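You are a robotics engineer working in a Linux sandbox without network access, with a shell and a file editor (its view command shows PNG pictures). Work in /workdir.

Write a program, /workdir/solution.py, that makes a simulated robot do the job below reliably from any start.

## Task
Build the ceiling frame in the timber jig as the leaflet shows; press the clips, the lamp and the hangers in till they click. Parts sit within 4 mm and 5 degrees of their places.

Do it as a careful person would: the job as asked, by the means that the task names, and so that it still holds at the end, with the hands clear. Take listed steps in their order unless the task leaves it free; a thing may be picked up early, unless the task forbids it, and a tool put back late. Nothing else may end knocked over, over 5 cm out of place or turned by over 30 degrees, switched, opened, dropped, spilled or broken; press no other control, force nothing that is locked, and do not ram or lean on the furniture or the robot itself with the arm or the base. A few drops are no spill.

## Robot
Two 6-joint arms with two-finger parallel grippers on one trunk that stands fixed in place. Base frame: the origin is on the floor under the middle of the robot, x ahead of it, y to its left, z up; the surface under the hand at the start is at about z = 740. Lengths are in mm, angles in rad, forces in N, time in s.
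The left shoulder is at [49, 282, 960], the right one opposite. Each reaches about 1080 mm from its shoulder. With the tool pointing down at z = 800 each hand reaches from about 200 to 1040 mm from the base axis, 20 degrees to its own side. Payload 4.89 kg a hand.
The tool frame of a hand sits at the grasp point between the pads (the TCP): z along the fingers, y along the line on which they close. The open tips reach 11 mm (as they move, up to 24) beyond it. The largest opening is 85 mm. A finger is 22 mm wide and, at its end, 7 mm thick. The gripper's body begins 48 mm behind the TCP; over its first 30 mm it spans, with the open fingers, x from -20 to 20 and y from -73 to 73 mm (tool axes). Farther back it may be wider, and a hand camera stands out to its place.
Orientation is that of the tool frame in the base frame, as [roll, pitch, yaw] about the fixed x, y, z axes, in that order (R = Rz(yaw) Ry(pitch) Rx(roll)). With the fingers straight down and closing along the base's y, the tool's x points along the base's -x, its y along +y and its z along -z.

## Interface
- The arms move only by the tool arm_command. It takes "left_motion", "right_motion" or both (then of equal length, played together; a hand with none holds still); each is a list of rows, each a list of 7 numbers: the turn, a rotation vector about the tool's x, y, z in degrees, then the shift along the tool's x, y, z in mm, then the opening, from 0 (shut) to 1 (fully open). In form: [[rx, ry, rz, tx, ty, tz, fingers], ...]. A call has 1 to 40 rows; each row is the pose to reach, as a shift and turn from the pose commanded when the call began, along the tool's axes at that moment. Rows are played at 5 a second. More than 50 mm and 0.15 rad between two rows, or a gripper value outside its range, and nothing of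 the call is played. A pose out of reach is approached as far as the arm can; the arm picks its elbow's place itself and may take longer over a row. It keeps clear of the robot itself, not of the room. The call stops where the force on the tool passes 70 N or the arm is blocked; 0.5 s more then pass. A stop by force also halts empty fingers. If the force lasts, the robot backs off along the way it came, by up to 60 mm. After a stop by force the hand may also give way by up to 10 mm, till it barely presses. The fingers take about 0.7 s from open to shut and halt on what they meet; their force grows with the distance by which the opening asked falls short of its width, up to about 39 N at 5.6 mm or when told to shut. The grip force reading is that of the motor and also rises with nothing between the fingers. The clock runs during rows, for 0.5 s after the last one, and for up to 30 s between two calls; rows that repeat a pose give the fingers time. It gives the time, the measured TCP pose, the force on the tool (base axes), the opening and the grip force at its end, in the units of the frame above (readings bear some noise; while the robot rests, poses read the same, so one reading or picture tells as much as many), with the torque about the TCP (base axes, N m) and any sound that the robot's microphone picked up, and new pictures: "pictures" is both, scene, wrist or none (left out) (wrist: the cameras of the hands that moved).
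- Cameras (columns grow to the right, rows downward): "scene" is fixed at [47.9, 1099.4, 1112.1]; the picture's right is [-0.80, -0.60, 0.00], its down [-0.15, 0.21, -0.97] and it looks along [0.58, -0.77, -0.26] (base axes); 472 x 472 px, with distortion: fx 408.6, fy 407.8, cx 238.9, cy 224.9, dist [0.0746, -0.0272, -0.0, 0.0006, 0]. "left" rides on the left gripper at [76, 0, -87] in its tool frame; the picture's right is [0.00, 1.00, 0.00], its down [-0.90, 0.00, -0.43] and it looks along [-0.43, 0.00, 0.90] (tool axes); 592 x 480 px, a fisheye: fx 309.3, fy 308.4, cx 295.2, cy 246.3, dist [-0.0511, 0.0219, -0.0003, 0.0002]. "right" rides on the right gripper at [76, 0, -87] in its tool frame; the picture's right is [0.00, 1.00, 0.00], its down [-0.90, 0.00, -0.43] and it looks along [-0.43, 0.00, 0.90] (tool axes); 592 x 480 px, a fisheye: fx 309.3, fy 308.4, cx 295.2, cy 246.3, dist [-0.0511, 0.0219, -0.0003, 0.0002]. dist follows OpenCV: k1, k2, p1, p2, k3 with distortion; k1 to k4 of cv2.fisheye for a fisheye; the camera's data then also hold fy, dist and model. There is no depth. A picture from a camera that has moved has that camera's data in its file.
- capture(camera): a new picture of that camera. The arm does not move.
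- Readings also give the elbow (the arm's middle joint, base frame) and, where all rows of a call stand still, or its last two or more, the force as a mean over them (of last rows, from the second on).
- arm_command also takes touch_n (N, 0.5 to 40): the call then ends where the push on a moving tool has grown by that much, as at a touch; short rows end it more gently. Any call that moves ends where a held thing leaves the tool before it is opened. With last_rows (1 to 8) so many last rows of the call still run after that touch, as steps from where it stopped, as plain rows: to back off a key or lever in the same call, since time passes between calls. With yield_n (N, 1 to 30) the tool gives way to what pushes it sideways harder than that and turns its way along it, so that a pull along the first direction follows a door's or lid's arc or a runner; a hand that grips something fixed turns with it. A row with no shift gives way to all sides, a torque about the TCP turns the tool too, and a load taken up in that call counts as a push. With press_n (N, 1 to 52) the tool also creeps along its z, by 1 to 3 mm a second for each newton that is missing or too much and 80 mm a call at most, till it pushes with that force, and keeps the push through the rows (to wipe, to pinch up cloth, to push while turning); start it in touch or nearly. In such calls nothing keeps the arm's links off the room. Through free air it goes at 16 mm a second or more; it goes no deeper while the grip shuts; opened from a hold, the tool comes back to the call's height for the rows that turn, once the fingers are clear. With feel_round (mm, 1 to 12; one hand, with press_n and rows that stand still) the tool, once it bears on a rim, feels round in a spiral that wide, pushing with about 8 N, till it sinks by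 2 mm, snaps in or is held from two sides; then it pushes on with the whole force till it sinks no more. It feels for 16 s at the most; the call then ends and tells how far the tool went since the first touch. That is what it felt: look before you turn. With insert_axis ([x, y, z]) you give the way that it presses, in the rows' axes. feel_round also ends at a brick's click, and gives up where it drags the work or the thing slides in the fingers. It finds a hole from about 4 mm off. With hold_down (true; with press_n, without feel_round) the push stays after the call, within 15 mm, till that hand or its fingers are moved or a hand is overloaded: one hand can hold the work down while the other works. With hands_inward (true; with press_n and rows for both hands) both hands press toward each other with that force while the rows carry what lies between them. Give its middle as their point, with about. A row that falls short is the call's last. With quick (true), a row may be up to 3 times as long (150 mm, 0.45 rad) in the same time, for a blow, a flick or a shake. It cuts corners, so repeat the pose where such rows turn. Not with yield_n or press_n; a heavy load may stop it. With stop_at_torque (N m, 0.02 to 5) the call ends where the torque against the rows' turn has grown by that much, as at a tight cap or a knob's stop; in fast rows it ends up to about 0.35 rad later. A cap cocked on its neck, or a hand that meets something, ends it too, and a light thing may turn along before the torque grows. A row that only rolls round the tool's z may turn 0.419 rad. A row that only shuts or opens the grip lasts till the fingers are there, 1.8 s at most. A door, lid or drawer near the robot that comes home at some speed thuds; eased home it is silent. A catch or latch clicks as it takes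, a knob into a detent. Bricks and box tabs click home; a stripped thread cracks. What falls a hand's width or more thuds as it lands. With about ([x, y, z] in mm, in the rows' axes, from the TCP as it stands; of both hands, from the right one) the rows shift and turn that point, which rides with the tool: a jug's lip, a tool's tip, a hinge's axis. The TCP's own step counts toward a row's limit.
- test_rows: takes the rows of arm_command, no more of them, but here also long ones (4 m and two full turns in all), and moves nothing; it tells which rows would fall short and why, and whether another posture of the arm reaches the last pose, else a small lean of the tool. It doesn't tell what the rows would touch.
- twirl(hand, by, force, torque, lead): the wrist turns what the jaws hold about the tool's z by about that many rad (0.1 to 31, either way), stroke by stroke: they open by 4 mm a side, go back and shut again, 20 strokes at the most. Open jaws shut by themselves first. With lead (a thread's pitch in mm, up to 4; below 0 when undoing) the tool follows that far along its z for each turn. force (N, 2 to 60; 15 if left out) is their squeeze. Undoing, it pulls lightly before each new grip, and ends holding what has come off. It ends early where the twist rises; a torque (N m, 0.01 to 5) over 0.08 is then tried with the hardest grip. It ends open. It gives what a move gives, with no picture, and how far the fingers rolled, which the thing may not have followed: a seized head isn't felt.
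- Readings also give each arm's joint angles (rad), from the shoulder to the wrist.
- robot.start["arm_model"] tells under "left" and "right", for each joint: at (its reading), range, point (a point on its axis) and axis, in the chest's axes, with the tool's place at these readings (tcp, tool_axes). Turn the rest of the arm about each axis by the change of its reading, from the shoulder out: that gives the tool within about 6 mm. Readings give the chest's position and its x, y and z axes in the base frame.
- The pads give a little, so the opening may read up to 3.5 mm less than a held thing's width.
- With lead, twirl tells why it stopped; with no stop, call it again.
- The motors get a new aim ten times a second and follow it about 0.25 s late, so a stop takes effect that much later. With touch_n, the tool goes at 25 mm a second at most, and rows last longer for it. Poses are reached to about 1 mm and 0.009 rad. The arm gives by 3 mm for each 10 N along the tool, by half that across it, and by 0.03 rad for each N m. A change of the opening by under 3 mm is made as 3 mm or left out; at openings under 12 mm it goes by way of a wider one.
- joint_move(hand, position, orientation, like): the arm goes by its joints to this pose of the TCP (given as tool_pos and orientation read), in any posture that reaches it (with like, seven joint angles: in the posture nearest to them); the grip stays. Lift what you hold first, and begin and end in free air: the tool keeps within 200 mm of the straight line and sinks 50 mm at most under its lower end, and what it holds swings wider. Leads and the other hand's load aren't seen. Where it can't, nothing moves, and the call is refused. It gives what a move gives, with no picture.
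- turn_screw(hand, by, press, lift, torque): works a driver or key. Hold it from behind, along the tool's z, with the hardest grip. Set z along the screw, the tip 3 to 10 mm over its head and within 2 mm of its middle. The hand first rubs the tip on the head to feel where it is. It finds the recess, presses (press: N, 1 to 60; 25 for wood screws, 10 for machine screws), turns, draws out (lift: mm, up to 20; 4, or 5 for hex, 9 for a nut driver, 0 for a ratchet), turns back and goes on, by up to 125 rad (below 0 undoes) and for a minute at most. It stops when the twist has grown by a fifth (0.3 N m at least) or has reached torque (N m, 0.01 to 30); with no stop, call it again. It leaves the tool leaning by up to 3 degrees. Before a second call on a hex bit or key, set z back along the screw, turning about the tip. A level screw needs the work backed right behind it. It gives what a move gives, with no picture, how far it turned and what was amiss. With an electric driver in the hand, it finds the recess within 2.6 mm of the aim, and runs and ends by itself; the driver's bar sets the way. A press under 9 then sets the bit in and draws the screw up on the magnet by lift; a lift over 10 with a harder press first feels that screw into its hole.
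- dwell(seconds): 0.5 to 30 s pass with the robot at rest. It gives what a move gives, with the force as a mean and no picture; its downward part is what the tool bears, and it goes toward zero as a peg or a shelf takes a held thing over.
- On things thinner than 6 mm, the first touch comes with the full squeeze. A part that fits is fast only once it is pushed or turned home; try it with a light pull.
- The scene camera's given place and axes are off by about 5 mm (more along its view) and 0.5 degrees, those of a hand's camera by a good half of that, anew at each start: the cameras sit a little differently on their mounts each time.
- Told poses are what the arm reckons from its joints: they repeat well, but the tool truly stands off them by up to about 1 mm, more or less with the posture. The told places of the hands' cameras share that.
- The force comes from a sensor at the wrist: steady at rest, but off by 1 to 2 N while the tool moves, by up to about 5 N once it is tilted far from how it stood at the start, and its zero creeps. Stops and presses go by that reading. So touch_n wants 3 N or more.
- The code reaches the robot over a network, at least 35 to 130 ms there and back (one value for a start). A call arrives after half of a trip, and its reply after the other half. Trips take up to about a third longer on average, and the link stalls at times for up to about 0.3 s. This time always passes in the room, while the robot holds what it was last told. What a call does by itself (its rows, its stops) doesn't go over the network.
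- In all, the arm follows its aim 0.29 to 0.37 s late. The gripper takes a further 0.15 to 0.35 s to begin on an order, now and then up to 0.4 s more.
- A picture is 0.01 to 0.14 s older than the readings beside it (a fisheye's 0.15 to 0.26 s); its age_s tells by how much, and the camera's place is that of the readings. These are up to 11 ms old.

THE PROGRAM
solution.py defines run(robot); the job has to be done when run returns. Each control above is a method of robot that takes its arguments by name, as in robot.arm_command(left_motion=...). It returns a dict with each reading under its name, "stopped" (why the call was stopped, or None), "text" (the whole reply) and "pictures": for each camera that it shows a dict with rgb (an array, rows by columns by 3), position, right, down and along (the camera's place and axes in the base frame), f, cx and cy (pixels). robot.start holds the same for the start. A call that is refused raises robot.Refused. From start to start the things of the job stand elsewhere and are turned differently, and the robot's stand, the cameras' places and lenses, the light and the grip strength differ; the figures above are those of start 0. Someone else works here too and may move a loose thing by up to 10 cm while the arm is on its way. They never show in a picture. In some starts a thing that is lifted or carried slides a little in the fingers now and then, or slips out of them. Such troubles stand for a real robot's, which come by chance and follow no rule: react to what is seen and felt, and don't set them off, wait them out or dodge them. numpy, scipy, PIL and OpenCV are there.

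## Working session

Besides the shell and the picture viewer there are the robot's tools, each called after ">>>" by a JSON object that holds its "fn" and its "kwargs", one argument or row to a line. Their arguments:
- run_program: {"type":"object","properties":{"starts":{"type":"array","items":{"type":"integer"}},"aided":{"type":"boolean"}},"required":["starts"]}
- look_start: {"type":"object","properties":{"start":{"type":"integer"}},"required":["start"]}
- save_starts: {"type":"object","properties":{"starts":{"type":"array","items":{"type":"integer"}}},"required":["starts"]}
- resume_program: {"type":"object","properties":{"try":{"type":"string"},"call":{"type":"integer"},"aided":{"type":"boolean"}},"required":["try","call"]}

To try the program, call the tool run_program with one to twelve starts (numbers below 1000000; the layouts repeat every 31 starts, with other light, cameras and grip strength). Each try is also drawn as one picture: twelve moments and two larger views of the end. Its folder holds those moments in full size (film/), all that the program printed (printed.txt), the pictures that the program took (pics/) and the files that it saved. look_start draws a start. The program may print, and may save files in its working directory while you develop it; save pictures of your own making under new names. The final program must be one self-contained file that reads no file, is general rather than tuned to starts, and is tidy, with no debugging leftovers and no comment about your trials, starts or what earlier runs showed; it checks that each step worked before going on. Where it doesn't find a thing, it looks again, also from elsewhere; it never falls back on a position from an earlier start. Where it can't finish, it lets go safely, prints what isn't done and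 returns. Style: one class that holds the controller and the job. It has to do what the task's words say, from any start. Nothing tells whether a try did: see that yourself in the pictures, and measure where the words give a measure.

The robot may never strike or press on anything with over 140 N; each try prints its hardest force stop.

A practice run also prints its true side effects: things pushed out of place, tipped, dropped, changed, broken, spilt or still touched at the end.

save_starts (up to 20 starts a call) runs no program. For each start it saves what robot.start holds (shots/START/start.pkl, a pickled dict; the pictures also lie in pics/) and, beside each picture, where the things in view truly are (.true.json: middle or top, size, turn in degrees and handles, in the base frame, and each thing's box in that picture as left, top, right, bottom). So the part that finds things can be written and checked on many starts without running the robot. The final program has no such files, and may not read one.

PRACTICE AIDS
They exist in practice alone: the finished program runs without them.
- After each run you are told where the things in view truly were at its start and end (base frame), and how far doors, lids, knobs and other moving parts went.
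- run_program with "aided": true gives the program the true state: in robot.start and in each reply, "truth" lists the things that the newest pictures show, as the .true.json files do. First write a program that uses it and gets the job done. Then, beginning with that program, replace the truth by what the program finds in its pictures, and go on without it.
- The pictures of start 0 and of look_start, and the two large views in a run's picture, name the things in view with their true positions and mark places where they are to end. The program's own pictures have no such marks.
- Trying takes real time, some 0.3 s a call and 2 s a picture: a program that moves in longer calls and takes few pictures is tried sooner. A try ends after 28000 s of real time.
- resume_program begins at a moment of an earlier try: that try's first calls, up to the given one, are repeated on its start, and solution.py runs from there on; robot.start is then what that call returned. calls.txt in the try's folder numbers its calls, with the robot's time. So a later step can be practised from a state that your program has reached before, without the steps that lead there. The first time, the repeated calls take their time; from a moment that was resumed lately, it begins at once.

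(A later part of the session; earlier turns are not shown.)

```bash
cd /workdir && ls && wc -l src/*.py && cat mk.py && cat hooks.py && cat ed.py
```

```text
__pycache__
b_arm_dev.py
base.py
cal0.pkl
crop.py
dims.pkl
dims.py
dims2.py
dv.py
dv2.py
e1.py
ed.py
exp.py
exp1.py
geo.py
held.py
hooks.py
lg.py
mem.py
mk.py
mont.py
o1
o2
old_geom.py
pics
runs
sh.py
shots
sm.py
solution.py
src
src_c5a
src_c6a
start0
summ.py
summ.txt
t1.py
t10.py
t11.py
t12.py
t13.py
t14.py
t15.py
t16.py
t17.py
t18.py
t19.py
t2.py
t20.py
t21.py
t22.py
t23.py
t24.py
t25.py
t26.py
t27.py
t28.py
t29.py
t3.py
t30.py
t31.py
t32.py
t33.py
t34.py
t35.py
t36.py
t37.py
t4.py
t40.py
t41.py
t42.py
t43.py
t44.py
t45.py
t46.py
t47.py
t48.py
t5.py
t50.py
t51.py
t52.py
t53.py
t54.py
t55.py
t56.py
t57.py
t58.py
t59.py
t6.py
t60.py
t61.py
t62.py
t7.py
t8.py
t9.py
v
  127 src/a_geom.py
   51 src/b_arm.py
  180 src/c_parts.py
  605 src/d_vision.py
  223 src/e_plan.py
  402 src/f_job.py
 1588 total
import glob,sys
s=''.join(open(f).read() for f in sorted(glob.glob('/workdir/src/[a-z]_*.py')))
if len(sys.argv)>1: s+='\nRESUME=%r\n'%(sys.argv[2] if len(sys.argv)>2 else None)+open('/workdir/hooks.py').read()
open('/workdir/solution.py','w').write(s)

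# ---- dev hooks
import sys, pickle as _pk, traceback as _tb, copy as _cp
np.set_printoptions(precision=1,suppress=True,linewidth=200)
_F=FrameBuilder;_log=open('log.txt','w');_n=[0,0]
def _w(*a): print(*[round(float(x),2) if isinstance(x,(float,np.floating)) else x for x in a],file=_log,flush=True)
_F.note=lambda s,*a:_w('   *',*a)
_KN={id(k):k.name for k in (JIG,LEAFLET,LONG,BLUE,CLIP,BRACKET,LAMP,HANGER)}
def _state(s):
    return dict(things=[(t.kind.name,t.pose,t.place) for t in s.things],top=s.top,cams=_cp.deepcopy(s.cameras),jaws=dict(s.jaws),
      held=s.held and ([t is s.held.part for t in s.things].index(True),s.held.offset))
class _R:
    def __init__(s,r): s.r=r;s.start=r.start;s.Refused=r.Refused;s.b=None
    def arm_command(s,**k):
        h='left' if 'left_motion' in k else 'right';rows=k[h+'_motion'];_n[1]+=1
        r=s.r.arm_command(**k)
        ex={a:b for a,b in r.items() if not a.startswith(('left','right','chest','stopped')) and a not in('text','pictures','truth','stopped','time')}
        _w(f'  #{_n[1]} t{r["time"]:.0f}',h[0],len(rows),{a:b for a,b in k.items() if 'motion' not in a} or '',np.array(r[h+'_tool_pos']),'F',np.array(r[h+'_ft_force']),'w',r[h+'_grip_width'],(r['stopped'] or '').replace('the force on the tool changed by as much as was asked','touch').replace('stopped in ','').split(';')[0][:70],ex or '')
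        return r
    def capture(s,camera):
        r=s.r.capture(camera=camera);_n[1]+=1;s.b.truth=r.get('truth');p=dict(r['pictures'][camera]);p['rgb']=cv2.imencode('.png',p['rgb'])[1]
        _pk.dump(dict(pic=p,hand=camera,tool=s.b.tool(camera),w=s.b.width(camera),state=_state(s.b),call=_n[1],truth=s.b.truth),open(f'v{_n[0]:03d}.pkl','wb'));_w(f'  #{_n[1]} pic',_n[0]);_n[0]+=1
        return r
def _wrap(name,show):
    f=getattr(_F,name)
    def g(s,*a,**k):
        r=f(s,*a,**k);show(s,r,*a);return r
    setattr(_F,name,g)
def _tilt(T): return round(np.degrees(np.arccos(np.clip(-T[2,2],-1,1))))
def _chosen(s,p,step,*a):
    _pk.dump(_state(s),open(f'state{_n[1]:03d}.pkl','wb'))
    _w('==',step.kind.name,p and f'{"direct" if p.direct else "RELAY"} {p.hand} cost {p.cost:.1f} from {centre(p.part)} to {p.end[:3,3]} tilt {_tilt(p.part.pose@p.grasp.pose)},{_tilt(p.end@p.grasp.pose)}')
_wrap('choose',_chosen)
_fh=fit_held
def fit_held(part,view,pads):
    r=_fh(part,view,pads);_w('     inhand',as_nudge(inverse(pads)@r.pose@inverse(part.pose)@pads),'e%.2f'%r.edges);return r
def _inhand(s,r,h,v):
    p=s.held.part;T=[t for t in s.truth or [] if t['name']==p.kind.name]
    if T:
        t=min(T,key=lambda t:np.linalg.norm(t['centre']-centre(p)));R=s.tool(h)
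        _w('     HELD true',apply(inverse(R),t['centre']),'mine',apply(inverse(R),centre(p)),'tilt',t['tilt'],round(np.degrees(np.arccos(p.pose[2,2].clip(-1,1)))),'yaw',t['yaw'],round(np.degrees(np.arctan2(p.pose[1,0],p.pose[0,0]))))
_wrap('fit_in_hand',_inhand)
_wrap('relocate',lambda s,r,p,h:_w('   relocated',r,centre(p),p.pose[2,:3],'true',[(t['centre'],t['tilt']) for t in s.truth or [] if t['name']==p.kind.name and np.linalg.norm(t['centre']-centre(p))<120]))
_wrap('survey',lambda s,r:_w('   survey',[(t.kind.name[:4],*map(int,centre(t)[:2].round()),round(float(getattr(t,'score',0)),2)) for t in s.things if t.place is None],*[np.array2string(c.mount,precision=2) for c in s.cameras.values()]))
_fit=fit
def fit(group,views,others,spread,frame=None):
    thing=group[0];P=thing.pose;F=level_frame(thing) if frame is None else frame;r=_fit(group,views,others,spread,frame)
    if len(views)==1 and sys._getframe(1).f_code.co_name!='fits_from': _w('     fit',thing.kind.name[:6],as_nudge(inverse(F)@thing.pose@inverse(P)@F),'e%.2f c%.2f sh%.2f'%(r.edges,r.colours,r.share))
    return r
_print=print
def print(*a,**k):
    _print(*a,**k) if k else _print('#%d'%_n[1],*a)
    if not k: _print('!!',*a,file=_log,flush=True)
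def run(robot):
    r=_R(robot)
    if RESUME: r.start=dict(r.start,pictures={h:dict(rgb=np.full((9,9,3),100,np.uint8)) for h in HANDS})
    b=r.b=_F(r)
    try:
        if RESUME:
            st=_pk.load(open(RESUME,'rb'));K={k.name:k for k in (JIG,LEAFLET,LONG,BLUE,CLIP,BRACKET,LAMP,HANGER)};_n[1]=int(RESUME[-7:-4])
            b.things=[Record(kind=K[n],pose=p,place=pl,score=1.) for n,p,pl in st['things']];b.jig=b.things[0];b.top=st['top'];b.cameras=st['cams'];b.jaws=st['jaws']
            for step in STEPS: b.carry_out(step)
            for h in HANDS: b.park(h)
        else: b.build()
    except Exception: print(_tb.format_exc()[-900:])
def edit(f,*pairs):
    f='/workdir/'+f;s=open(f).read()
    for a,b in pairs:
        assert s.count(a)==1,(s.count(a),a)
        s=s.replace(a,b)
    open(f,'w').write(s)
def between(f,a,b,new):
    f='/workdir/'+f;s=open(f).read();i=s.index(a);j=s.index(b,i+1) if b else len(s)
    open(f,'w').write(s[:i]+new+s[j:])
```

```bash
cd /workdir && cat src/a_geom.py src/b_arm.py src/c_parts.py
```

```text
import contextlib
import functools
import itertools
from types import SimpleNamespace as Record

import cv2
import numpy as np
from scipy import ndimage
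from scipy.spatial import ConvexHull, cKDTree
from scipy.spatial.transform import Rotation

UP = np.array([0.0, 0.0, 1.0])


# ---------------------------------------------------------------- poses (4 x 4 matrices, mm and degrees)

def shift(x=0.0, y=0.0, z=0.0):
    pose = np.eye(4)
    pose[:3, 3] = x, y, z
    return pose


def turn(axis, degrees):
    pose = np.eye(4)
    i, j = {"x": (1, 2), "y": (2, 0), "z": (0, 1)}[axis]
    c, s = np.cos(np.radians(degrees)), np.sin(np.radians(degrees))
    pose[i, i], pose[i, j], pose[j, i], pose[j, j] = c, -s, s, c
    return pose


def nudge(vector):
    """The pose of a shift and a rotation vector, given as six numbers."""
    pose = shift(*vector[:3])
    pose[:3, :3] = Rotation.from_rotvec(np.array(vector[3:], float), degrees=True).as_matrix()
    return pose


def as_nudge(pose):
    return np.r_[pose[:3, 3], Rotation.from_matrix(pose[:3, :3]).as_rotvec(degrees=True)]


def inverse(pose):
    result = np.eye(4)
    result[:3, :3] = pose[:3, :3].T
    result[:3, 3] = -pose[:3, 3] @ pose[:3, :3]
    return result


def apply(pose, points):
    return np.asarray(points, float) @ pose[:3, :3].T + pose[:3, 3]


def unit(vectors):
    return vectors / (np.linalg.norm(vectors, axis=-1, keepdims=True) + 1e-12)


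def apart(a, b):
    """Distance and angle between two poses."""
    step = as_nudge(inverse(a) @ b)
    return np.linalg.norm(step[:3]), np.linalg.norm(step[3:])


# ---------------------------------------------------------------- shapes made of convex pieces

def box(xs, ys, zs):
    return np.array(list(itertools.product(xs, ys, zs)), float)


def prism(axis, span, outline):
    """A convex outline drawn out along x, y or z."""
    return np.array([np.insert(np.array(p, float), "xyz".index(axis), s) for p in outline for s in span])


def barrel(rings, sides=20):
    """A body of revolution about z through (radius, height) rings."""
    angles = np.arange(sides) * 2 * np.pi / sides
    return np.array([(r * np.cos(a), r * np.sin(a), z) for r, z in rings for a in angles])


def hoop(inner, outer, zs, sides=20):
    """The convex segments of a ring about z."""
    angles = np.arange(sides + 1) * 2 * np.pi / sides
    return [np.array([(r * np.cos(a), r * np.sin(a), z) for r in (inner, outer) for a in angles[k:k + 2] for z in zs])
            for k in range(sides)]


def mirrored(corners, axes):
    signs = itertools.product(*[(1, -1) if a in axes else (1,) for a in "xyz"])
    return [corners * s for s in signs]


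def shape(spacing=4.0, **pieces):
    """Face planes and edge samples of convex pieces, which are listed under their colours."""
    planes, colours, firsts, edges, corners = [], [], [], [], []
    for colour, solids in pieces.items():
        for solid in solids:
            hull = ConvexHull(solid)
            faces = np.unique(hull.equations.round(6) + 0.0, axis=0)
            firsts.append(len(planes))
            planes.extend(faces)
            colours.extend([colour] * len(faces))
            corners.append(solid)
            on_face = np.abs(solid @ faces[:, :3].T + faces[:, 3]) < 1e-3
            for i, j in np.argwhere(np.triu(on_face.T.astype(int) @ on_face, 1) >= 2):
                a, b = solid[on_face[:, i] & on_face[:, j]][[0, -1]]
                length = np.linalg.norm(b - a)
                if length > 2.5:
                    count = int(np.ceil(length / spacing))
                    edges.extend(np.r_[a + (b - a) * (k + 0.5) / count, (b - a) / length, faces[i, :3], faces[j, :3]]
                                 for k in range(count))
    edges = np.array(edges)
    return Record(planes=np.array(planes), colours=np.array(colours), firsts=np.array(firsts), pieces=corners,
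                  owners=np.searchsorted(firsts, range(len(planes)), "right") - 1, corners=np.vstack(corners),
                  points=edges[:, :3], along=edges[:, 3:6], sides=(edges[:, 6:9], edges[:, 9:]))


def cast(body, origins, rays):
    """How far each ray runs till it meets the shape (inf if never), and the face that it meets."""
    normals = body.planes[:, :3].astype(np.float32)
    slope = rays.astype(np.float32) @ normals.T
    slope[slope == 0] = 1e-9
    reach = -(np.float32(origins) @ normals.T + np.float32(body.planes[:, 3])) / slope
    entries = np.where(slope < 0, reach, -np.inf)
    enter = np.maximum.reduceat(entries, body.firsts, axis=1)
    leave = np.minimum.reduceat(np.where(slope > 0, reach, np.inf), body.firsts, axis=1)
    depths = np.where((enter < leave) & (enter > 0), enter, np.inf)
    return depths.min(axis=1), np.where(body.owners == depths.argmin(axis=1)[:, None], entries, -np.inf).argmax(axis=1)


# ---------------------------------------------------------------- the arms

HANDS = ("left", "right")
DOWN = turn("y", 180)
MIRROR = np.diag([1.0, -1.0, 1.0, 1.0])
SHOULDER = np.array([60.0, 420.0, 960.0])
UPPER_ARM, FOREARM, SIDE_STEP, WRIST, TOOL = 425.0, 392.0, 134.0, 100.0, 242.0
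JOINT_LOW = np.array([-2.9, -1.55, 0.16, -1.08, 0.35, -2.95])
JOINT_HIGH = np.array([2.9, 1.9, 2.55, 4.7, 2.8, 2.95])
FULL_OPENING = 85.0


def posture(hand, poses):
    """Joint angles, whether they are allowed, and the arm's skeleton for tool poses. The right arm mirrors the left."""
    poses = np.reshape(poses, (-1, 4, 4))
    if hand == "right":
        poses = MIRROR @ poses @ MIRROR
    tool_x, tool_z = poses[:, :3, 0], poses[:, :3, 2]
    wrist = poses[:, :3, 3] - TOOL * tool_z - SHOULDER
    heading = np.arctan2(wrist[:, 1], wrist[:, 0]) + np.arcsin(np.minimum(SIDE_STEP / np.hypot(*wrist[:, :2].T), 1))
    ahead = np.stack([np.cos(heading), np.sin(heading), 0 * heading], axis=1)
    aside = np.cross(UP, ahead)
    pitch = np.arctan2(-(tool_z * ahead).sum(1), -tool_z[:, 2])
    link = np.cos(pitch)[:, None] * ahead - np.sin(pitch)[:, None] * UP
    knuckle = wrist - WRIST * link
    out, up = (knuckle * ahead).sum(1), knuckle[:, 2]
    bend = np.arccos(np.clip((out ** 2 + up ** 2 - UPPER_ARM ** 2 - FOREARM ** 2) / (2 * UPPER_ARM * FOREARM), -1, 1))
    lean = np.arctan2(out, up) - np.arctan2(FOREARM * np.sin(bend), UPPER_ARM + FOREARM * np.cos(bend))
    swing = np.arccos(np.clip(-(tool_z * aside).sum(1), -1, 1))
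    roll = np.arctan2((tool_x * np.cross(tool_z, link)).sum(1), -(tool_x * link).sum(1))
    joints = np.stack([-heading, lean, bend, lean + bend - pitch, swing, roll], axis=1)
    elbow = UPPER_ARM * (np.sin(lean)[:, None] * ahead + np.cos(lean)[:, None] * UP)
    forearm_end = knuckle + 127 * aside
    skeleton = [wrist, (wrist + knuckle) / 2, knuckle, knuckle + 63 * aside, forearm_end]
    skeleton += [forearm_end + (elbow - forearm_end) * s for s in np.linspace(1 / 6, 1, 6)]
    skeleton = (np.stack(skeleton, axis=1) + SHOULDER) * (1, 1 if hand == "left" else -1, 1)
    return joints, ((joints > JOINT_LOW) & (joints < JOINT_HIGH)).all(axis=1), skeleton


def tool_axes(hand, joints):
    """The tool's orientation at these joint angles."""
    heading, lean, bend, wrist, swing, roll = np.degrees(joints)
    pose = (turn("z", -heading) @ turn("y", lean + bend - wrist) @ turn("x", swing - 90) @ DOWN @ turn("z", -roll))
    return pose if hand == "left" else MIRROR @ pose @ MIRROR


def tip_reach(opening):
    """How far the fingertips stand beyond the TCP."""
    return np.sqrt(57.5 ** 2 - (opening / 2 - 5.7) ** 2) - 33.0


# ---------------------------------------------------------------- the gripper and the things of the job

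TABLE = 740.0
LENS = np.array([76.0, 0.0, -87.0])  # the hand's camera in the tool frame
BITE = 9.0  # a grasp's point lies this far behind the fingertips
AS_BUILT, UPSIDE_DOWN, ON_SIDE, ON_END = np.eye(4), turn("x", 180), turn("x", 90), turn("y", 90)


def gripper_pieces(opening):
    half, tip = opening / 2, tip_reach(opening)
    finger = [box((-11, 11), (half, half + 7.5), (tip - 37.5, tip)),
              prism("x", (-13.5, 13.5), [(half + 7, tip - 12), (half + 11, tip - 14), (half + 31, tip - 49),
                                         (half + 28, tip - 57), (half + 2, tip - 50), (half + 2, tip - 38)]),
              prism("x", (-19.5, 19.5), [(half + 1, tip - 42), (half + 9, tip - 38), (half + 14, tip - 46),
                                         (20, -83), (6, -77)]),
              prism("x", (-19.5, 19.5), [(half + 32, tip - 51), (half + 17, tip - 51), (25, -95), (71, -95)])]
    return [piece for part in finger for piece in mirrored(part, "y")] + [box((-20, 20), (-30, 30), (-130, -55))]


@functools.cache
def hand_balls(opening):
    """Centres and radii of balls that cover the hand with its camera."""
    pieces = gripper_pieces(opening)
    points = np.vstack([shape(7, black=pieces[:4]).points, shape(16, black=pieces[4:]).points, *pieces])
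    points = np.vstack([points, np.unique((points * (0, 1, 1)).round(1), axis=0)])
    wrist = [(0, 0, z, 43) for z in range(-112, -243, -26)]
    return np.vstack([np.c_[points, np.zeros(len(points))], wrist, [(-48, 0, -110, 26), (48, 0, -115, 24)],
                      [(82, y, -99, 23) for y in (-12, 12)]])


def distances(sort, points):
    """A lower bound of the distance from points in its frame to the bulk of a thing; negative inside."""
    planes = np.float32(sort.bulk.planes)
    heights = np.float32(points) @ planes[:, :3].T + planes[:, 3]
    return np.maximum.reduceat(heights, sort.bulk.firsts, axis=-1).min(axis=-1)


def kind(name, body, bulk, rests, count=1, yaws=(0, 360), berth=0.0, twins=2, doubt=0):
    """A sort of thing. Rests: the ways in which it can lie, the usual one first. Berth: room that is left round it.

    Twins: how many turns about z leave it the same. Doubt: how far a first guess may be off along its length.
    """
    middle = (body.corners.min(axis=0) + body.corners.max(axis=0)) / 2
    rests = [rest @ shift(*-middle) for rest in rests]
    return Record(name=name, body=body, bulk=shape(10, black=bulk), middle=middle, count=count, berth=berth,
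                  doubt=doubt, grasps=[],
                  rests=[shift(z=TABLE - apply(rest, body.corners)[:, 2].min()) @ rest for rest in rests],
                  twins=np.array([turn("z", 360 * k / twins) for k in range(twins)]), yaws=np.arange(*yaws, 7.5),
                  radius=np.linalg.norm(body.corners - middle, axis=1).max())


def add_grasps(sort, width, headings, points, firm=True, leans=(0,), bite=BITE):
    """Grasps at points (x, y, z, cost) that close along y turned by each heading, from all round that line.

    Only a firm grasp serves to seat the part. The others, which may lean against its faces, fetch it from afar.
    """
    for point, heading, lean, tilt in itertools.product(points, headings, leans, range(0, 360, 15)):
        hand = hand_balls(round(width + 2 + abs(lean) / 2))
        pose = (shift(*point[:3]) @ turn("z", heading) @ turn("x", lean) @ turn("y", tilt) @ DOWN
                @ shift(z=bite - tip_reach(width)))
        if (distances(sort, apply(pose, hand[:, :3])) - hand[:, 3]).min() > 0.4 and (lean == 0 or pose[2, 2] < -0.6):
            sort.grasps.append(Record(pose=pose, width=width, cost=point[3], firm=firm))


@functools.cache
def gripper_kind(opening):
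    pieces = gripper_pieces(opening)
    return kind("gripper", shape(50, black=pieces), pieces, [])


def fingertips_kind():
    """The outline that the fully open fingertips show to the hand's camera."""
    near = [(12.5, y, z) for y, z in ((43.1, -26.7), (48.4, -26.7), (43, 5.6), (47.9, 5.6))]
    far = [(-9.5, y, z) for y, z in ((42.1, -26.7), (48.4, -26.7), (42.3, 11.2), (47.9, 11.2))]
    pieces = mirrored(np.array(near + far), "y")
    return kind("fingertips", shape(1.5, black=pieces), pieces, [])


def jig_kind():
    wood = [box((-136.3, 136.3), (-156.5, 156.5), (0, 11.7))]
    for across, along, middle, end, top in (("x", "y", 70, 141, 25), ("y", "x", 75, 121, 52)):
        def wall(face, back):
            return [(face, 11.7), (face, top - 6), (face + np.sign(back - face) * 3, top), (back, top), (back, 11.7)]
        wood += mirrored(prism(across, (middle - 41, middle + 41), wall(end, end + 12)), "xy")
        for side in (1, -1):
            wood += mirrored(prism(along, (end - 17, end), wall(middle + side * 31, middle + side * 41)), "xy")
    return kind("jig", shape(5, wood=wood), wood, [AS_BUILT], yaws=(-90, 90))


def leaflet_kind():
    body = shape(12, paper=[prism("x", (-210, 210), [(-96, 0), (-93, 0), (30, 264), (27, 265)])],
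                 unseen=[box((-210, 210), (-93, 96), (0, 2)), prism("x", (-120, 120), [(-91, 2), (96, 2), (30, 260)])])
    return kind("leaflet", body, [body.corners], [AS_BUILT], yaws=(-135, -44), berth=8.0, doubt=242)


def channel_kind(name, half, paint):
    def length(*xs):
        return ([box(xs, (-29.6, 29.6), (0, 0.6))] + mirrored(box(xs, (29, 29.6), (0.6, 26.4)), "y")
                + mirrored(box(xs, (24, 29.6), (26.4, 27)), "y"))
    ends = length(-half, paint - half) + length(half - paint, half) if paint else []
    sort = kind(name, shape(4.5, steel=length(paint - half, half - paint), blue=ends),
                [box((-half, half), (-30, 30), (0, 27))], [AS_BUILT, UPSIDE_DOWN, ON_SIDE], 2, doubt=22)
    add_grasps(sort, 60, (0, 180), [(x, 0, z, (x / 50) ** 2 + (z - 14) / 8)
                                    for x in (-70, -40, -20, 0, 20, 40, 70) for z in (14, 18)])
    add_grasps(sort, 61, (0, 180), [(x, 0, 22, 4 + (x / 50) ** 2) for x in (-70, -35, 0, 35, 70)], False, (-12, 12))
    for grasp in sort.grasps:  # a hold is better if an end, or the paint's edge, shows in the hand's camera
        x, _, z = (apply(inverse(grasp.pose), [(half - paint, 0, 0), (paint - half, 0, 0)]) - LENS).T
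        grasp.cost += 0 if (np.abs(np.degrees(np.arctan2(x, z)) + 19) < 35).any() else 4
    return sort


def clip_kind():
    leg = prism("x", (32, 32.7), [(side * y, z) for side in (1, -1) for y, z in ((23, 11.1), (23, 5.3), (18.6, 0))])
    body = shape(3, yellow=[box((-32.7, 32.7), (-27, 27), (39, 39.7))] + mirrored(leg, "x")
                 + mirrored(box((32, 32.7), (-27, 27), (11.1, 39)), "x"))
    sort = kind("cross clip", body, [box((-33.1, 33.1), (-27, 27), (0, 40))],
                [AS_BUILT, UPSIDE_DOWN, ON_SIDE, ON_END], 4)
    add_grasps(sort, 66.2, (90, 270), [(0, 0, 27, 0), (0, 0, 31, 0.4), (0, 15, 27, 2.5), (0, -15, 27, 2.5)])
    add_grasps(sort, 54, (0, 180), [(x, 0, 32, 9) for x in (-26, 0, 26)])
    add_grasps(sort, 67, (90, 270), [(0, 0, 25, 4)], False, (-14, 14))
    return sort


def bracket_kind():
    body = shape(3, white=[box((-40, 40), (-50, 50), (10, 11.2))] + hoop(23.4, 27.8, (11.2, 25.6), 24)
                 + mirrored(box((-36, 36), (47.5, 49.5), (0, 10)), "y"))
    sort = kind("lamp bracket", body, [box((-40, 40), (-50, 50), (0, 12)), barrel([(28, 12), (28, 26)], 12)],
                [AS_BUILT, UPSIDE_DOWN])
    add_grasps(sort, 54, range(15, 360, 30), [(0, 0, 23.5, 0), (0, 0, 27.5, 1)])
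    return sort


def lamp_kind():
    can = [(19.4, 0), (22.8, 3.3), (22.8, 35.6)]
    flange, fins = [(26.9, 35.6), (26.9, 39.8)], [(21.5, 39.8), (21.5, 69.6)]
    body = shape(3, steel=[barrel(can, 24)], black=[barrel(flange, 24), barrel(fins, 24)],
                 unseen=[barrel([(12, 69.5), (12, 70)], 24)])
    sort = kind("spot lamp", body, [barrel(rings, 12) for rings in (can[::2], flange, fins)],
                [turn("y", 83), turn("y", 99), AS_BUILT, UPSIDE_DOWN], twins=24)
    add_grasps(sort, 44, range(0, 360, 30), [(0, 0, 56, 0)])
    add_grasps(sort, 46, range(0, 360, 30), [(0, 0, 19, 4)], firm=False)
    for grasp in sort.grasps:  # the hand's camera tells little about a lamp that it sees end on
        grasp.cost += 4 if unit(apply(grasp.pose, LENS) - (0, 0, 70))[2] > 0.8 else 0
    return sort


def hanger_kind():
    foot = prism("x", (-16, 16), [(side * y, z) for side in (1, -1) for y, z in ((19.2, 0), (23, 7.2), (23, 14))])
    plate = box((-16, 16), (-28, 28), (14, 16))
    cage = mirrored(box((-16, 16), (14.6, 16), (16, 50)), "y") + [box((-16, 16), (-16, 16), (50, 52))]
    ring = apply(shift(z=110.6) @ turn("x", 90), barrel([(9.4, -1.3), (9.4, 1.3)], 14))
    body = shape(3, black=[foot], green=[box((-15, 15), (-14.6, 14.6), (16, 50))],
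                 unseen=[plate, barrel([(2.7, 52), (2.7, 101.5)], 14), ring] + cage)
    bulk = [np.vstack([foot, plate]), box((-16, 16), (-16, 16), (16, 52)), barrel([(3, 52), (3, 102)], 12),
            box((-10, 10), (-2, 2), (101, 121))]
    sort = kind("ceiling hanger", body, bulk, [ON_END, AS_BUILT, turn("x", 104), turn("x", 72)], 2)
    add_grasps(sort, 32, (0, 180), [(0, 0, 35, 0), (4, 0, 35, 0.2), (-4, 0, 35, 0.2), (4, 0, 42, 1), (-4, 0, 42, 1)])
    add_grasps(sort, 30, (90, 270), [(0, 0, 35, 0.5), (0, 0, 42, 1)])
    add_grasps(sort, 6, range(0, 360, 15), [(0, 0, 72, 3), (0, 0, 86, 4)], firm=False)
    add_grasps(sort, 6, range(0, 360, 15), [(0, 0, 72, 9), (0, 0, 86, 10)], firm=False, bite=5.5)
    return sort


JIG, LEAFLET, CLIP, BRACKET = jig_kind(), leaflet_kind(), clip_kind(), bracket_kind()
LONG, BLUE = channel_kind("long channel", 140.5, 0), channel_kind("blue-ended channel", 120.5, 20.3)
LAMP, HANGER, FINGERTIPS = lamp_kind(), hanger_kind(), fingertips_kind()
SORTS = (JIG, LEAFLET, BLUE, LONG, CLIP, BRACKET, HANGER, LAMP)  # the most distinct first
ACROSS = turn("z", 90)

# The leaflet's steps: each part's places in the jig, how far it sinks in, and the shifts along the jig's x at which
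# to press it till it clicks.
STEPS = [Record(kind=LONG, places=[shift(x, 0, 12) @ ACROSS for x in (70, -70)], entry=14, presses=[]),
         Record(kind=BLUE, places=[shift(0, y, 39) for y in (75, -75)], entry=14, presses=[]),
         Record(kind=CLIP, places=[shift(x, y, 27.8) @ ACROSS for x in (70, -70) for y in (75, -75)],
                entry=39, presses=[0]),
         Record(kind=BRACKET, places=[shift(z=29.8) @ ACROSS], entry=39, presses=[]),
         Record(kind=LAMP, places=[shift(z=20)], entry=48, presses=[0]),
         Record(kind=HANGER, places=[shift(0, y, 52.3) for y in (75, -75)], entry=16, presses=[0, 2.5, -2.5, -5, 5])]
```

```bash
cd /workdir && sed -n 1,330p src/d_vision.py
```

```text
# ---------------------------------------------------------------- pictures

COLOURS = {  # bounds of warmth, greenness and brightness
    "yellow": ((0.55, 9), (0.22, 0.9), (40, 300)), "blue": ((-9, -0.3), (-1, 0.4), (35, 300)),
    "green": ((-1, 0.3), (0.4, 9), (30, 300)), "steel": ((-0.15, 0.08), (-0.07, 0.07), (62, 300)),
    "white": ((-0.15, 0.13), (-0.07, 0.08), (160, 300)), "black": ((-0.3, 0.2), (-0.15, 0.15), (-50, 98)),
    "wood": ((0.24, 0.75), (0.02, 0.22), (50, 300)), "paper": ((-0.03, 0.2), (-0.03, 0.1), (95, 300)),
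    "table": ((0.17, 0.7), (-0.2, 0.0), (45, 300))}
SHADES = list(COLOURS) + ["unseen"]
TABLE_HUE = np.array([0.40, -0.08])
CELL = 4.0


def hues(rgb):
    """Warmth and greenness of each pixel."""
    red, green, blue = np.log(cv2.GaussianBlur(np.float32(rgb), (0, 0), 0.8) + 4).transpose(2, 0, 1)
    return np.dstack([red - blue, 2 * green - red - blue])


def colour_cast(rgb):
    """A camera's cast, taken from the brown of the table top."""
    hue = hues(rgb)[(rgb.mean(axis=2) > 60) & (rgb.mean(axis=2) < 150)] - TABLE_HUE
    offset = np.zeros(2)
    for _ in range(12):
        weights = np.exp(-(((hue - offset) / (0.1, 0.04)) ** 2).sum(axis=1))
        offset = weights @ hue / (weights.sum() + 1e-9)
    return offset


def project(view, points):
    """Pixels of points given in the fisheye camera's frame."""
    radius = np.hypot(points[..., 0], points[..., 1]) + 1e-9
    angle = np.arctan2(radius, points[..., 2])
    scale = angle * np.polyval(np.r_[view.dist[::-1], 1.0], angle * angle) / radius
    return points[..., :2] * scale[..., None] * view.focal + view.centre


def shares(image):
    """Images of shares from 0 to 1 are kept as bytes."""
    return image / np.float32(255) if image.dtype == np.uint8 else image


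def sample(image, pixels):
    pixels = np.float32(pixels)
    return shares(cv2.remap(image, pixels[..., 0], pixels[..., 1], cv2.INTER_LINEAR))


def eye(view):
    return view.told @ nudge(view.camera.mount)


def footprint(view, pieces, pose):
    """The pixels that convex pieces cover."""
    mask = np.zeros(view.tone.shape[:2], np.uint8)
    for piece in pieces:
        corners = apply(inverse(eye(view)) @ pose, piece)
        points = (corners[:, None] + corners).reshape(-1, 3) / 2
        if (points[:, 2] > 1).any():
            cv2.fillConvexPoly(mask, cv2.convexHull(np.int32(project(view, points[points[:, 2] > 1]))), 1)
    return mask


def make_view(picture, camera, tool, opening):
    """A wrist picture with its colours sorted and with a mask of what the gripper leaves free."""
    rgb = picture["rgb"]
    told = shift(*picture["position"])
    told[:3, :3] = Rotation.from_matrix(np.array([picture[axis] for axis in ("right", "down", "along")]).T).as_matrix()
    view = Record(camera=camera, told=told, tool=tool, dist=np.array(picture["dist"]),
                  focal=np.array([picture["f"], picture["fy"]]), centre=np.array([picture["cx"], picture["cy"]]),
                  tone=cv2.GaussianBlur(16 * np.sqrt(np.float32(rgb)), (0, 0), 0.7))
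    features = np.dstack([hues(rgb) - np.float32(camera.cast), (view.tone ** 2).mean(axis=2) / 256])
    softness = np.float32([0.06, 0.05, 24])
    view.shades = np.zeros(rgb.shape[:2] + (len(SHADES),), np.uint8)
    for k, bounds in enumerate(COLOURS.values()):
        low, high = np.float32(bounds).T
        inside = (np.minimum(features - low, high - features) / softness).min(axis=2)
        view.shades[..., k] = 255 * np.clip(0.5 + inside, 0, 1)
    rows, columns = np.indices(rgb.shape[:2])
    lit = np.uint8(np.hypot(columns - view.centre[0], rows - view.centre[1]) < 325)
    view.lit, view.free = [255 * cv2.erode(mask, np.ones((13, 13)), borderValue=0)
                           for mask in (lit, lit & ~footprint(view, gripper_pieces(opening), tool))]
    view.gripper = [Record(kind=gripper_kind(round(opening + 0.5)), pose=tool)]
    return view


# ---------------------------------------------------------------- fitting shapes to pictures

def centre(thing):
    return apply(thing.pose, thing.kind.middle)


def misfit(sort, pose, other):
    """Distance and angle between two poses of a thing, taken at its middle and with its symmetry in mind."""
    middle = shift(*sort.middle)
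    return min((apart(pose @ middle, other @ twin @ middle) for twin in sort.twins), key=sum)


def rests_on_table(thing):
    return any(np.allclose(thing.pose[2], rest[2], atol=0.01) for rest in thing.kind.rests)


def outline(body, point):
    """The edge samples of a shape that show from a point in its frame, the way across them and the colours beside."""
    facing = [np.einsum("ij,ij->i", side, point - body.points) > 0 for side in body.sides]
    sharp = np.einsum("ij,ij->i", *body.sides) < 0.85
    broadside = np.linalg.norm(np.cross(unit(body.points - point), body.along), axis=1)
    spaced = np.arange(len(broadside)) * 0.618 % 1 < 1.2 * broadside
    index = np.flatnonzero(((facing[0] != facing[1]) | (facing[0] & sharp)) & spaced)
    sight = body.points[index] - point
    distance = np.linalg.norm(sight, axis=1)
    across = unit(np.cross(sight, body.along[index]))
    depth, face = np.array([cast(body, point, unit(sight + side * across)) for side in (-0.2, 0.2)]).transpose(1, 0, 2)
    face = face.astype(int)
    colours = np.where(np.isinf(depth), "unseen", body.colours[face])
    flush = (body.planes[face[0], :3] * body.planes[face[1], :3]).sum(axis=1) > 0.85
    seam = (depth.max(axis=0) < distance + 2.5) & (colours[0] == colours[1]) & flush
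    shown = (depth.max(axis=0) > distance - 0.6) & ~seam
    shades = (colours[..., None] == np.array(SHADES)).argmax(axis=2).T
    return index[shown], across[shown], shades[shown]


def edges(thing, view, others):
    """Where the edges of a thing should show, and by how many pixels they move per mm. None if they are out of sight."""
    camera, body = eye(view), thing.kind.body
    index, across, shades = outline(body, apply(inverse(thing.pose), camera[:3, 3]))
    to_camera = inverse(camera) @ thing.pose
    points = apply(to_camera, body.points[index])
    pixels = project(view, points)
    shown = sample(view.lit, pixels[None])[0] > 0.99 if len(index) else np.zeros(0, bool)
    distance = np.linalg.norm(points, axis=1)
    for other in [*others, *view.gripper]:
        middle = apply(inverse(camera), centre(other))
        near = shown & (np.linalg.norm(np.cross(unit(points), middle), axis=1) < other.kind.radius)
        if other is not thing and near.any():
            frame = inverse(other.pose) @ camera
            shown[near] = cast(other.kind.body, frame[:3, 3], unit(points[near]) @ frame[:3, :3].T)[0] > distance[near]
    if shown.sum() < 8:
        return None
    points, pixels = points[shown], pixels[shown]
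    flow = np.stack([project(view, points + 0.1 * step) - pixels for step in np.eye(3)], axis=2) / 0.1
    tangent, sideways = [np.einsum("ijk,ik->ij", flow, way[shown] @ to_camera[:3, :3].T) for way in (body.along[index], across)]
    normals = unit(tangent[:, ::-1] * (1, -1))
    normals *= np.sign((normals * sideways).sum(axis=1))[:, None]
    course = np.abs(body.along[index[shown]]).argmax(axis=1)
    weights = (np.bincount(course)[course] + 8.0) ** -0.5  # edges that run a rare way count for more
    return Record(view=view, points=apply(camera, points), pixels=pixels, normals=normals, shades=shades[shown],
                  weights=weights / weights.mean(), gain=np.einsum("ij,ijk->ik", normals, flow) @ camera[:3, :3].T, share=shown.mean())


def slopes(seen, frame):
    """Pixels by which the edges move for each of the six numbers of a nudge in this frame."""
    gain = seen.gain @ frame[:3, :3]
    return np.c_[gain, np.radians(np.cross(apply(inverse(frame), seen.points), gain))]


def profiles(seen, offsets):
    """Contrast across each edge at these pixel offsets, and the share of the colours due on its two sides."""
    def line(aside):
        return seen.pixels[:, None] + (offsets + aside)[:, None] * seen.normals[:, None]
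    contrast = np.linalg.norm(sample(seen.view.tone, line(0.75)) - sample(seen.view.tone, line(-0.75)), axis=2)
    sides = [np.take_along_axis(sample(seen.view.shades, line(aside)), seen.shades[:, None], axis=2) for aside in (-2, 2)]
    return contrast, sides[0], sides[1]


def matches(seen, window):
    """The offset of the likeliest true edge near each drawn one, and whether there is any."""
    offsets = np.arange(-window - 0.2, window + 0.3, 0.2)
    contrast = profiles(seen, offsets)[0]
    peaks = (contrast[:, 1:-1] >= contrast[:, :-2]) & (contrast[:, 1:-1] >= contrast[:, 2:])
    strength = peaks * contrast[:, 1:-1] * np.exp(-(offsets[1:-1] / window) ** 2)
    return offsets[1:-1][strength.argmax(axis=1)], strength.max(axis=1) > 7


def move(group, frame, step):
    for thing in group:
        thing.pose = frame @ nudge(step) @ inverse(frame) @ thing.pose


def sightings(group, views, others):
    return [seen for seen in (edges(thing, view, others) for thing in group for view in views) if seen]


def search(group, views, others, frame, spread):
    """Try poses within the spread about the present one and keep that at which edges and colours agree best."""
    found = sightings(group, views, others)
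    if not found:
        return
    motion = np.vstack([slopes(seen, frame) for seen in found]) * spread
    reach = int(np.clip(np.percentile(np.abs(motion).sum(axis=1), 90), 3, 80))
    response = []
    for seen in found:
        contrast, before, after = profiles(seen, np.arange(-reach, reach + 0.1, 0.5))
        step = (before - after) @ (1, -1)
        response.append(np.tanh(contrast / 35) + 0.7 * step * (seen.shades[:, :1] != seen.shades[:, 1:]))
    weights = np.concatenate([seen.weights for seen in found])
    keep, weights = np.unique(np.searchsorted(weights.cumsum(), np.arange(700) / 700 * weights.sum()), return_counts=True)
    response, motion, weights = np.vstack(response)[keep], motion[keep], weights / 700
    response = np.pad(response - response.mean(axis=1, keepdims=True), ((0, 0), (1, 1)))
    chance = np.random.default_rng(0).uniform(-1, 1, (5, 1400, 6)) * (np.asarray(spread) > 0)
    stiffness, ways = np.linalg.eigh((motion.T * weights) @ motion)
    best = np.zeros((1, 6))
    for width, steps in zip((1, 0.45, 0.25, 0.12, 0.06), chance):
        slack = (1 + stiffness.clip(0) / (width * stiffness.clip(1e-6).max() ** 0.5 * 0.6) ** 2) ** -0.5
        steps = np.vstack([width * steps[::2], steps[1::2] @ (ways * slack * width ** 0.3) @ ways.T])
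        trials = np.vstack([best, best[np.arange(len(steps)) % len(best)] + steps]).clip(-1.5, 1.5)
        smooth = ndimage.gaussian_filter1d(response, max(0.5, 0.15 * width * reach), axis=1)
        columns = np.clip(2 * (trials @ motion.T + reach) + 1.5, 0, response.shape[1] - 1).astype(int)
        scores = smooth[np.arange(len(motion)), columns] @ weights - 0.01 * (trials ** 2).sum(axis=1)
        best = trials[np.argsort(-scores)[:int(30 * width)]]
    move(group, frame, best[0] * spread)


def robust_step(design, misses, prior, pull=0.0):
    """Least squares that discounts outliers; prior holds the spread of each unknown, pull its expected value."""
    step = np.zeros(design.shape[1])
    for width in (1.5, 1.0, 0.7, 0.5, 0.5):
        weighted = design.T / (1 + ((misses - design @ step) / width) ** 2)
        step = np.linalg.solve(weighted @ design + np.diag(prior ** -2.0), weighted @ misses + pull * prior ** -2.0)
    return step


def level_frame(thing):
    """Upright axes at a thing's middle, with x along its length."""
    return shift(*centre(thing)) @ turn("z", np.degrees(np.arctan2(thing.pose[1, 0], thing.pose[0, 0])))


def fit(group, views, others, spread, frame=None):
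    """Move things as one, within a spread of mm and degrees in this frame, till they lie as the pictures show."""
    frame = level_frame(group[0]) if frame is None else frame
    spread, start = np.array(spread, float), group[0].pose
    for scale in (1.0, 0.35):
        search(group, views, others, frame, spread * scale)
    for window in (2.5, 1.8):
        rows = [(slopes(seen, frame), *matches(seen, window)) for seen in sightings(group, views, others)]
        if rows:
            design, misses, good = (np.concatenate(column) for column in zip(*rows))
            back = as_nudge(inverse(frame) @ start @ inverse(group[0].pose) @ frame)
            move(group, frame, robust_step(design[good], misses[good], 0.1 * spread + 1e-5, back))
    return agreement(group, views, others)


def fits_from(thing, starts, views, others, spread, frame=None):
    """Fit a thing from several nudges of its pose. Gives the agreement of each, with its pose."""
    results = []
    for start in starts:
        trial = Record(kind=thing.kind, pose=thing.pose)
        move([trial], level_frame(thing) if frame is None else frame, start)
        rest = [other for other in others if other is not thing]
        fit([trial], views, rest, spread, frame)
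        results.append(fit([trial], views, rest, np.minimum(spread, 2), frame))
        results[-1].pose = trial.pose
    return results


def fit_held(part, view, pads):
    """The pose of a part between the pads, where it may have slid down or turned."""
    starts = [(*-depth * pads[2, :3], 0, angle, 0) for depth, angle in ((0, 0), (3, 0), (6, 0), (9, 0), (4, 5), (4, -5))]
    results = fits_from(part, starts, [view], [], (4, 3, 4, 1.5, 4, 2), pads)
    if max(seen.edges for seen in results) < 0.55:
        starts = [(x, 0, z, 0, angle, 0) for x, z in ((0, 0), (0, -8), (0, 8), (8, 0), (-8, 0)) for angle in range(-16, 17, 8)]
        results += fits_from(part, starts, [view], [], (5, 3, 5, 1.5, 5, 2), pads)
    return max(results, key=lambda seen: seen.edges - 0.003 * sum(misfit(part.kind, part.pose, seen.pose)))


def level_spread(sort, distance):
    """The spread of a thing that may have slid so far on the table."""
    return distance, distance, 0, 0, 0, min(np.degrees(1.2 * distance / sort.radius), 25)


def agreement(group, views, others):
    """How well the pictures bear out a pose: the share of edges met, of colours met, and of the thing in sight."""
    found = sightings(group, views, others)
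    if not found:
        return Record(edges=0.0, colours=0.0, share=0.0, score=0.0, count=0)
    met, due, shades = [], [], []
    for seen in found:
        leeway = max(1.1, 0.45 * np.linalg.norm(seen.gain, axis=1).mean())
        misses, good = matches(seen, leeway + 0.9)
        met.append(good & (np.abs(misses) < leeway))
        _, before, after = profiles(seen, np.zeros(1))
        due.append(np.c_[before[:, 0, 0], after[:, 0, 1]])
        shades.append(seen.shades)
    due, shades = np.vstack(due), np.vstack(shades)
    groups = [due[shades == k] for k in range(len(COLOURS)) if (shades == k).any()]
    weights = np.sqrt([len(group) for group in groups])
    colours = np.exp(weights @ np.log([group.mean() + 0.02 for group in groups]) / max(weights.sum(), 1))
    met = np.average(np.concatenate(met), weights=np.concatenate([seen.weights for seen in found]))
    return Record(edges=met, colours=colours, share=max(seen.share for seen in found), score=np.sqrt(met * colours),
                  count=len(due))


def merit(seen):
    return seen.score * min(seen.share / 0.3, 1)


def best_views(thing, views, count=3):
    """The views that show a thing nearest and least hidden."""
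    def worth(view):
        points = apply(inverse(eye(view)) @ thing.pose, thing.kind.body.points[::7])
        return sample(view.free, project(view, points)[None]).mean() ** 2 / np.linalg.norm(points, axis=1).mean()
    return sorted(views, key=worth, reverse=True)[:count]


def displacement(view, fixed, others):
    """By how much things that stand fast seem displaced in a picture; None if they don't show well."""
    copies = [Record(kind=thing.kind, pose=thing.pose) for thing in fixed]
    others = copies + [other for other in others if not any(other is thing for thing in fixed)]
    seen = fit(copies, [view], others, (6, 6, 4, 0.6, 0.6, 0.6), shift(*view.tool[:3, 3]))
    return copies[0].pose @ inverse(fixed[0].pose) if seen.edges > 0.45 and seen.count > 100 else None


def anchor(view, fixed, others):
    """Correct a picture's viewpoint by the things that stand fast."""
    error = displacement(view, fixed, others)
    if error is not None:
        view.told = inverse(error) @ view.told
        view.gripper[0].pose = inverse(error) @ view.tool


def sight_fingers(camera, views):
    """Correct a camera's place by the open fingers, which alone stay sharp in the mean of its pictures."""
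    own = [view for view in views if view.camera is camera]
    view = Record(**vars(own[0]))
    view.tone = sum(other.tone for other in own) / len(own)
    view.shades = sum(other.shades // len(own) for other in own)
    view.told, view.gripper = inverse(view.tool) @ view.told, []
    for spread in ((6, 6, 9, 0, 0, 0), (2, 2, 3, 0, 0, 0)):
        tips = Record(kind=FINGERTIPS, pose=np.eye(4))
```

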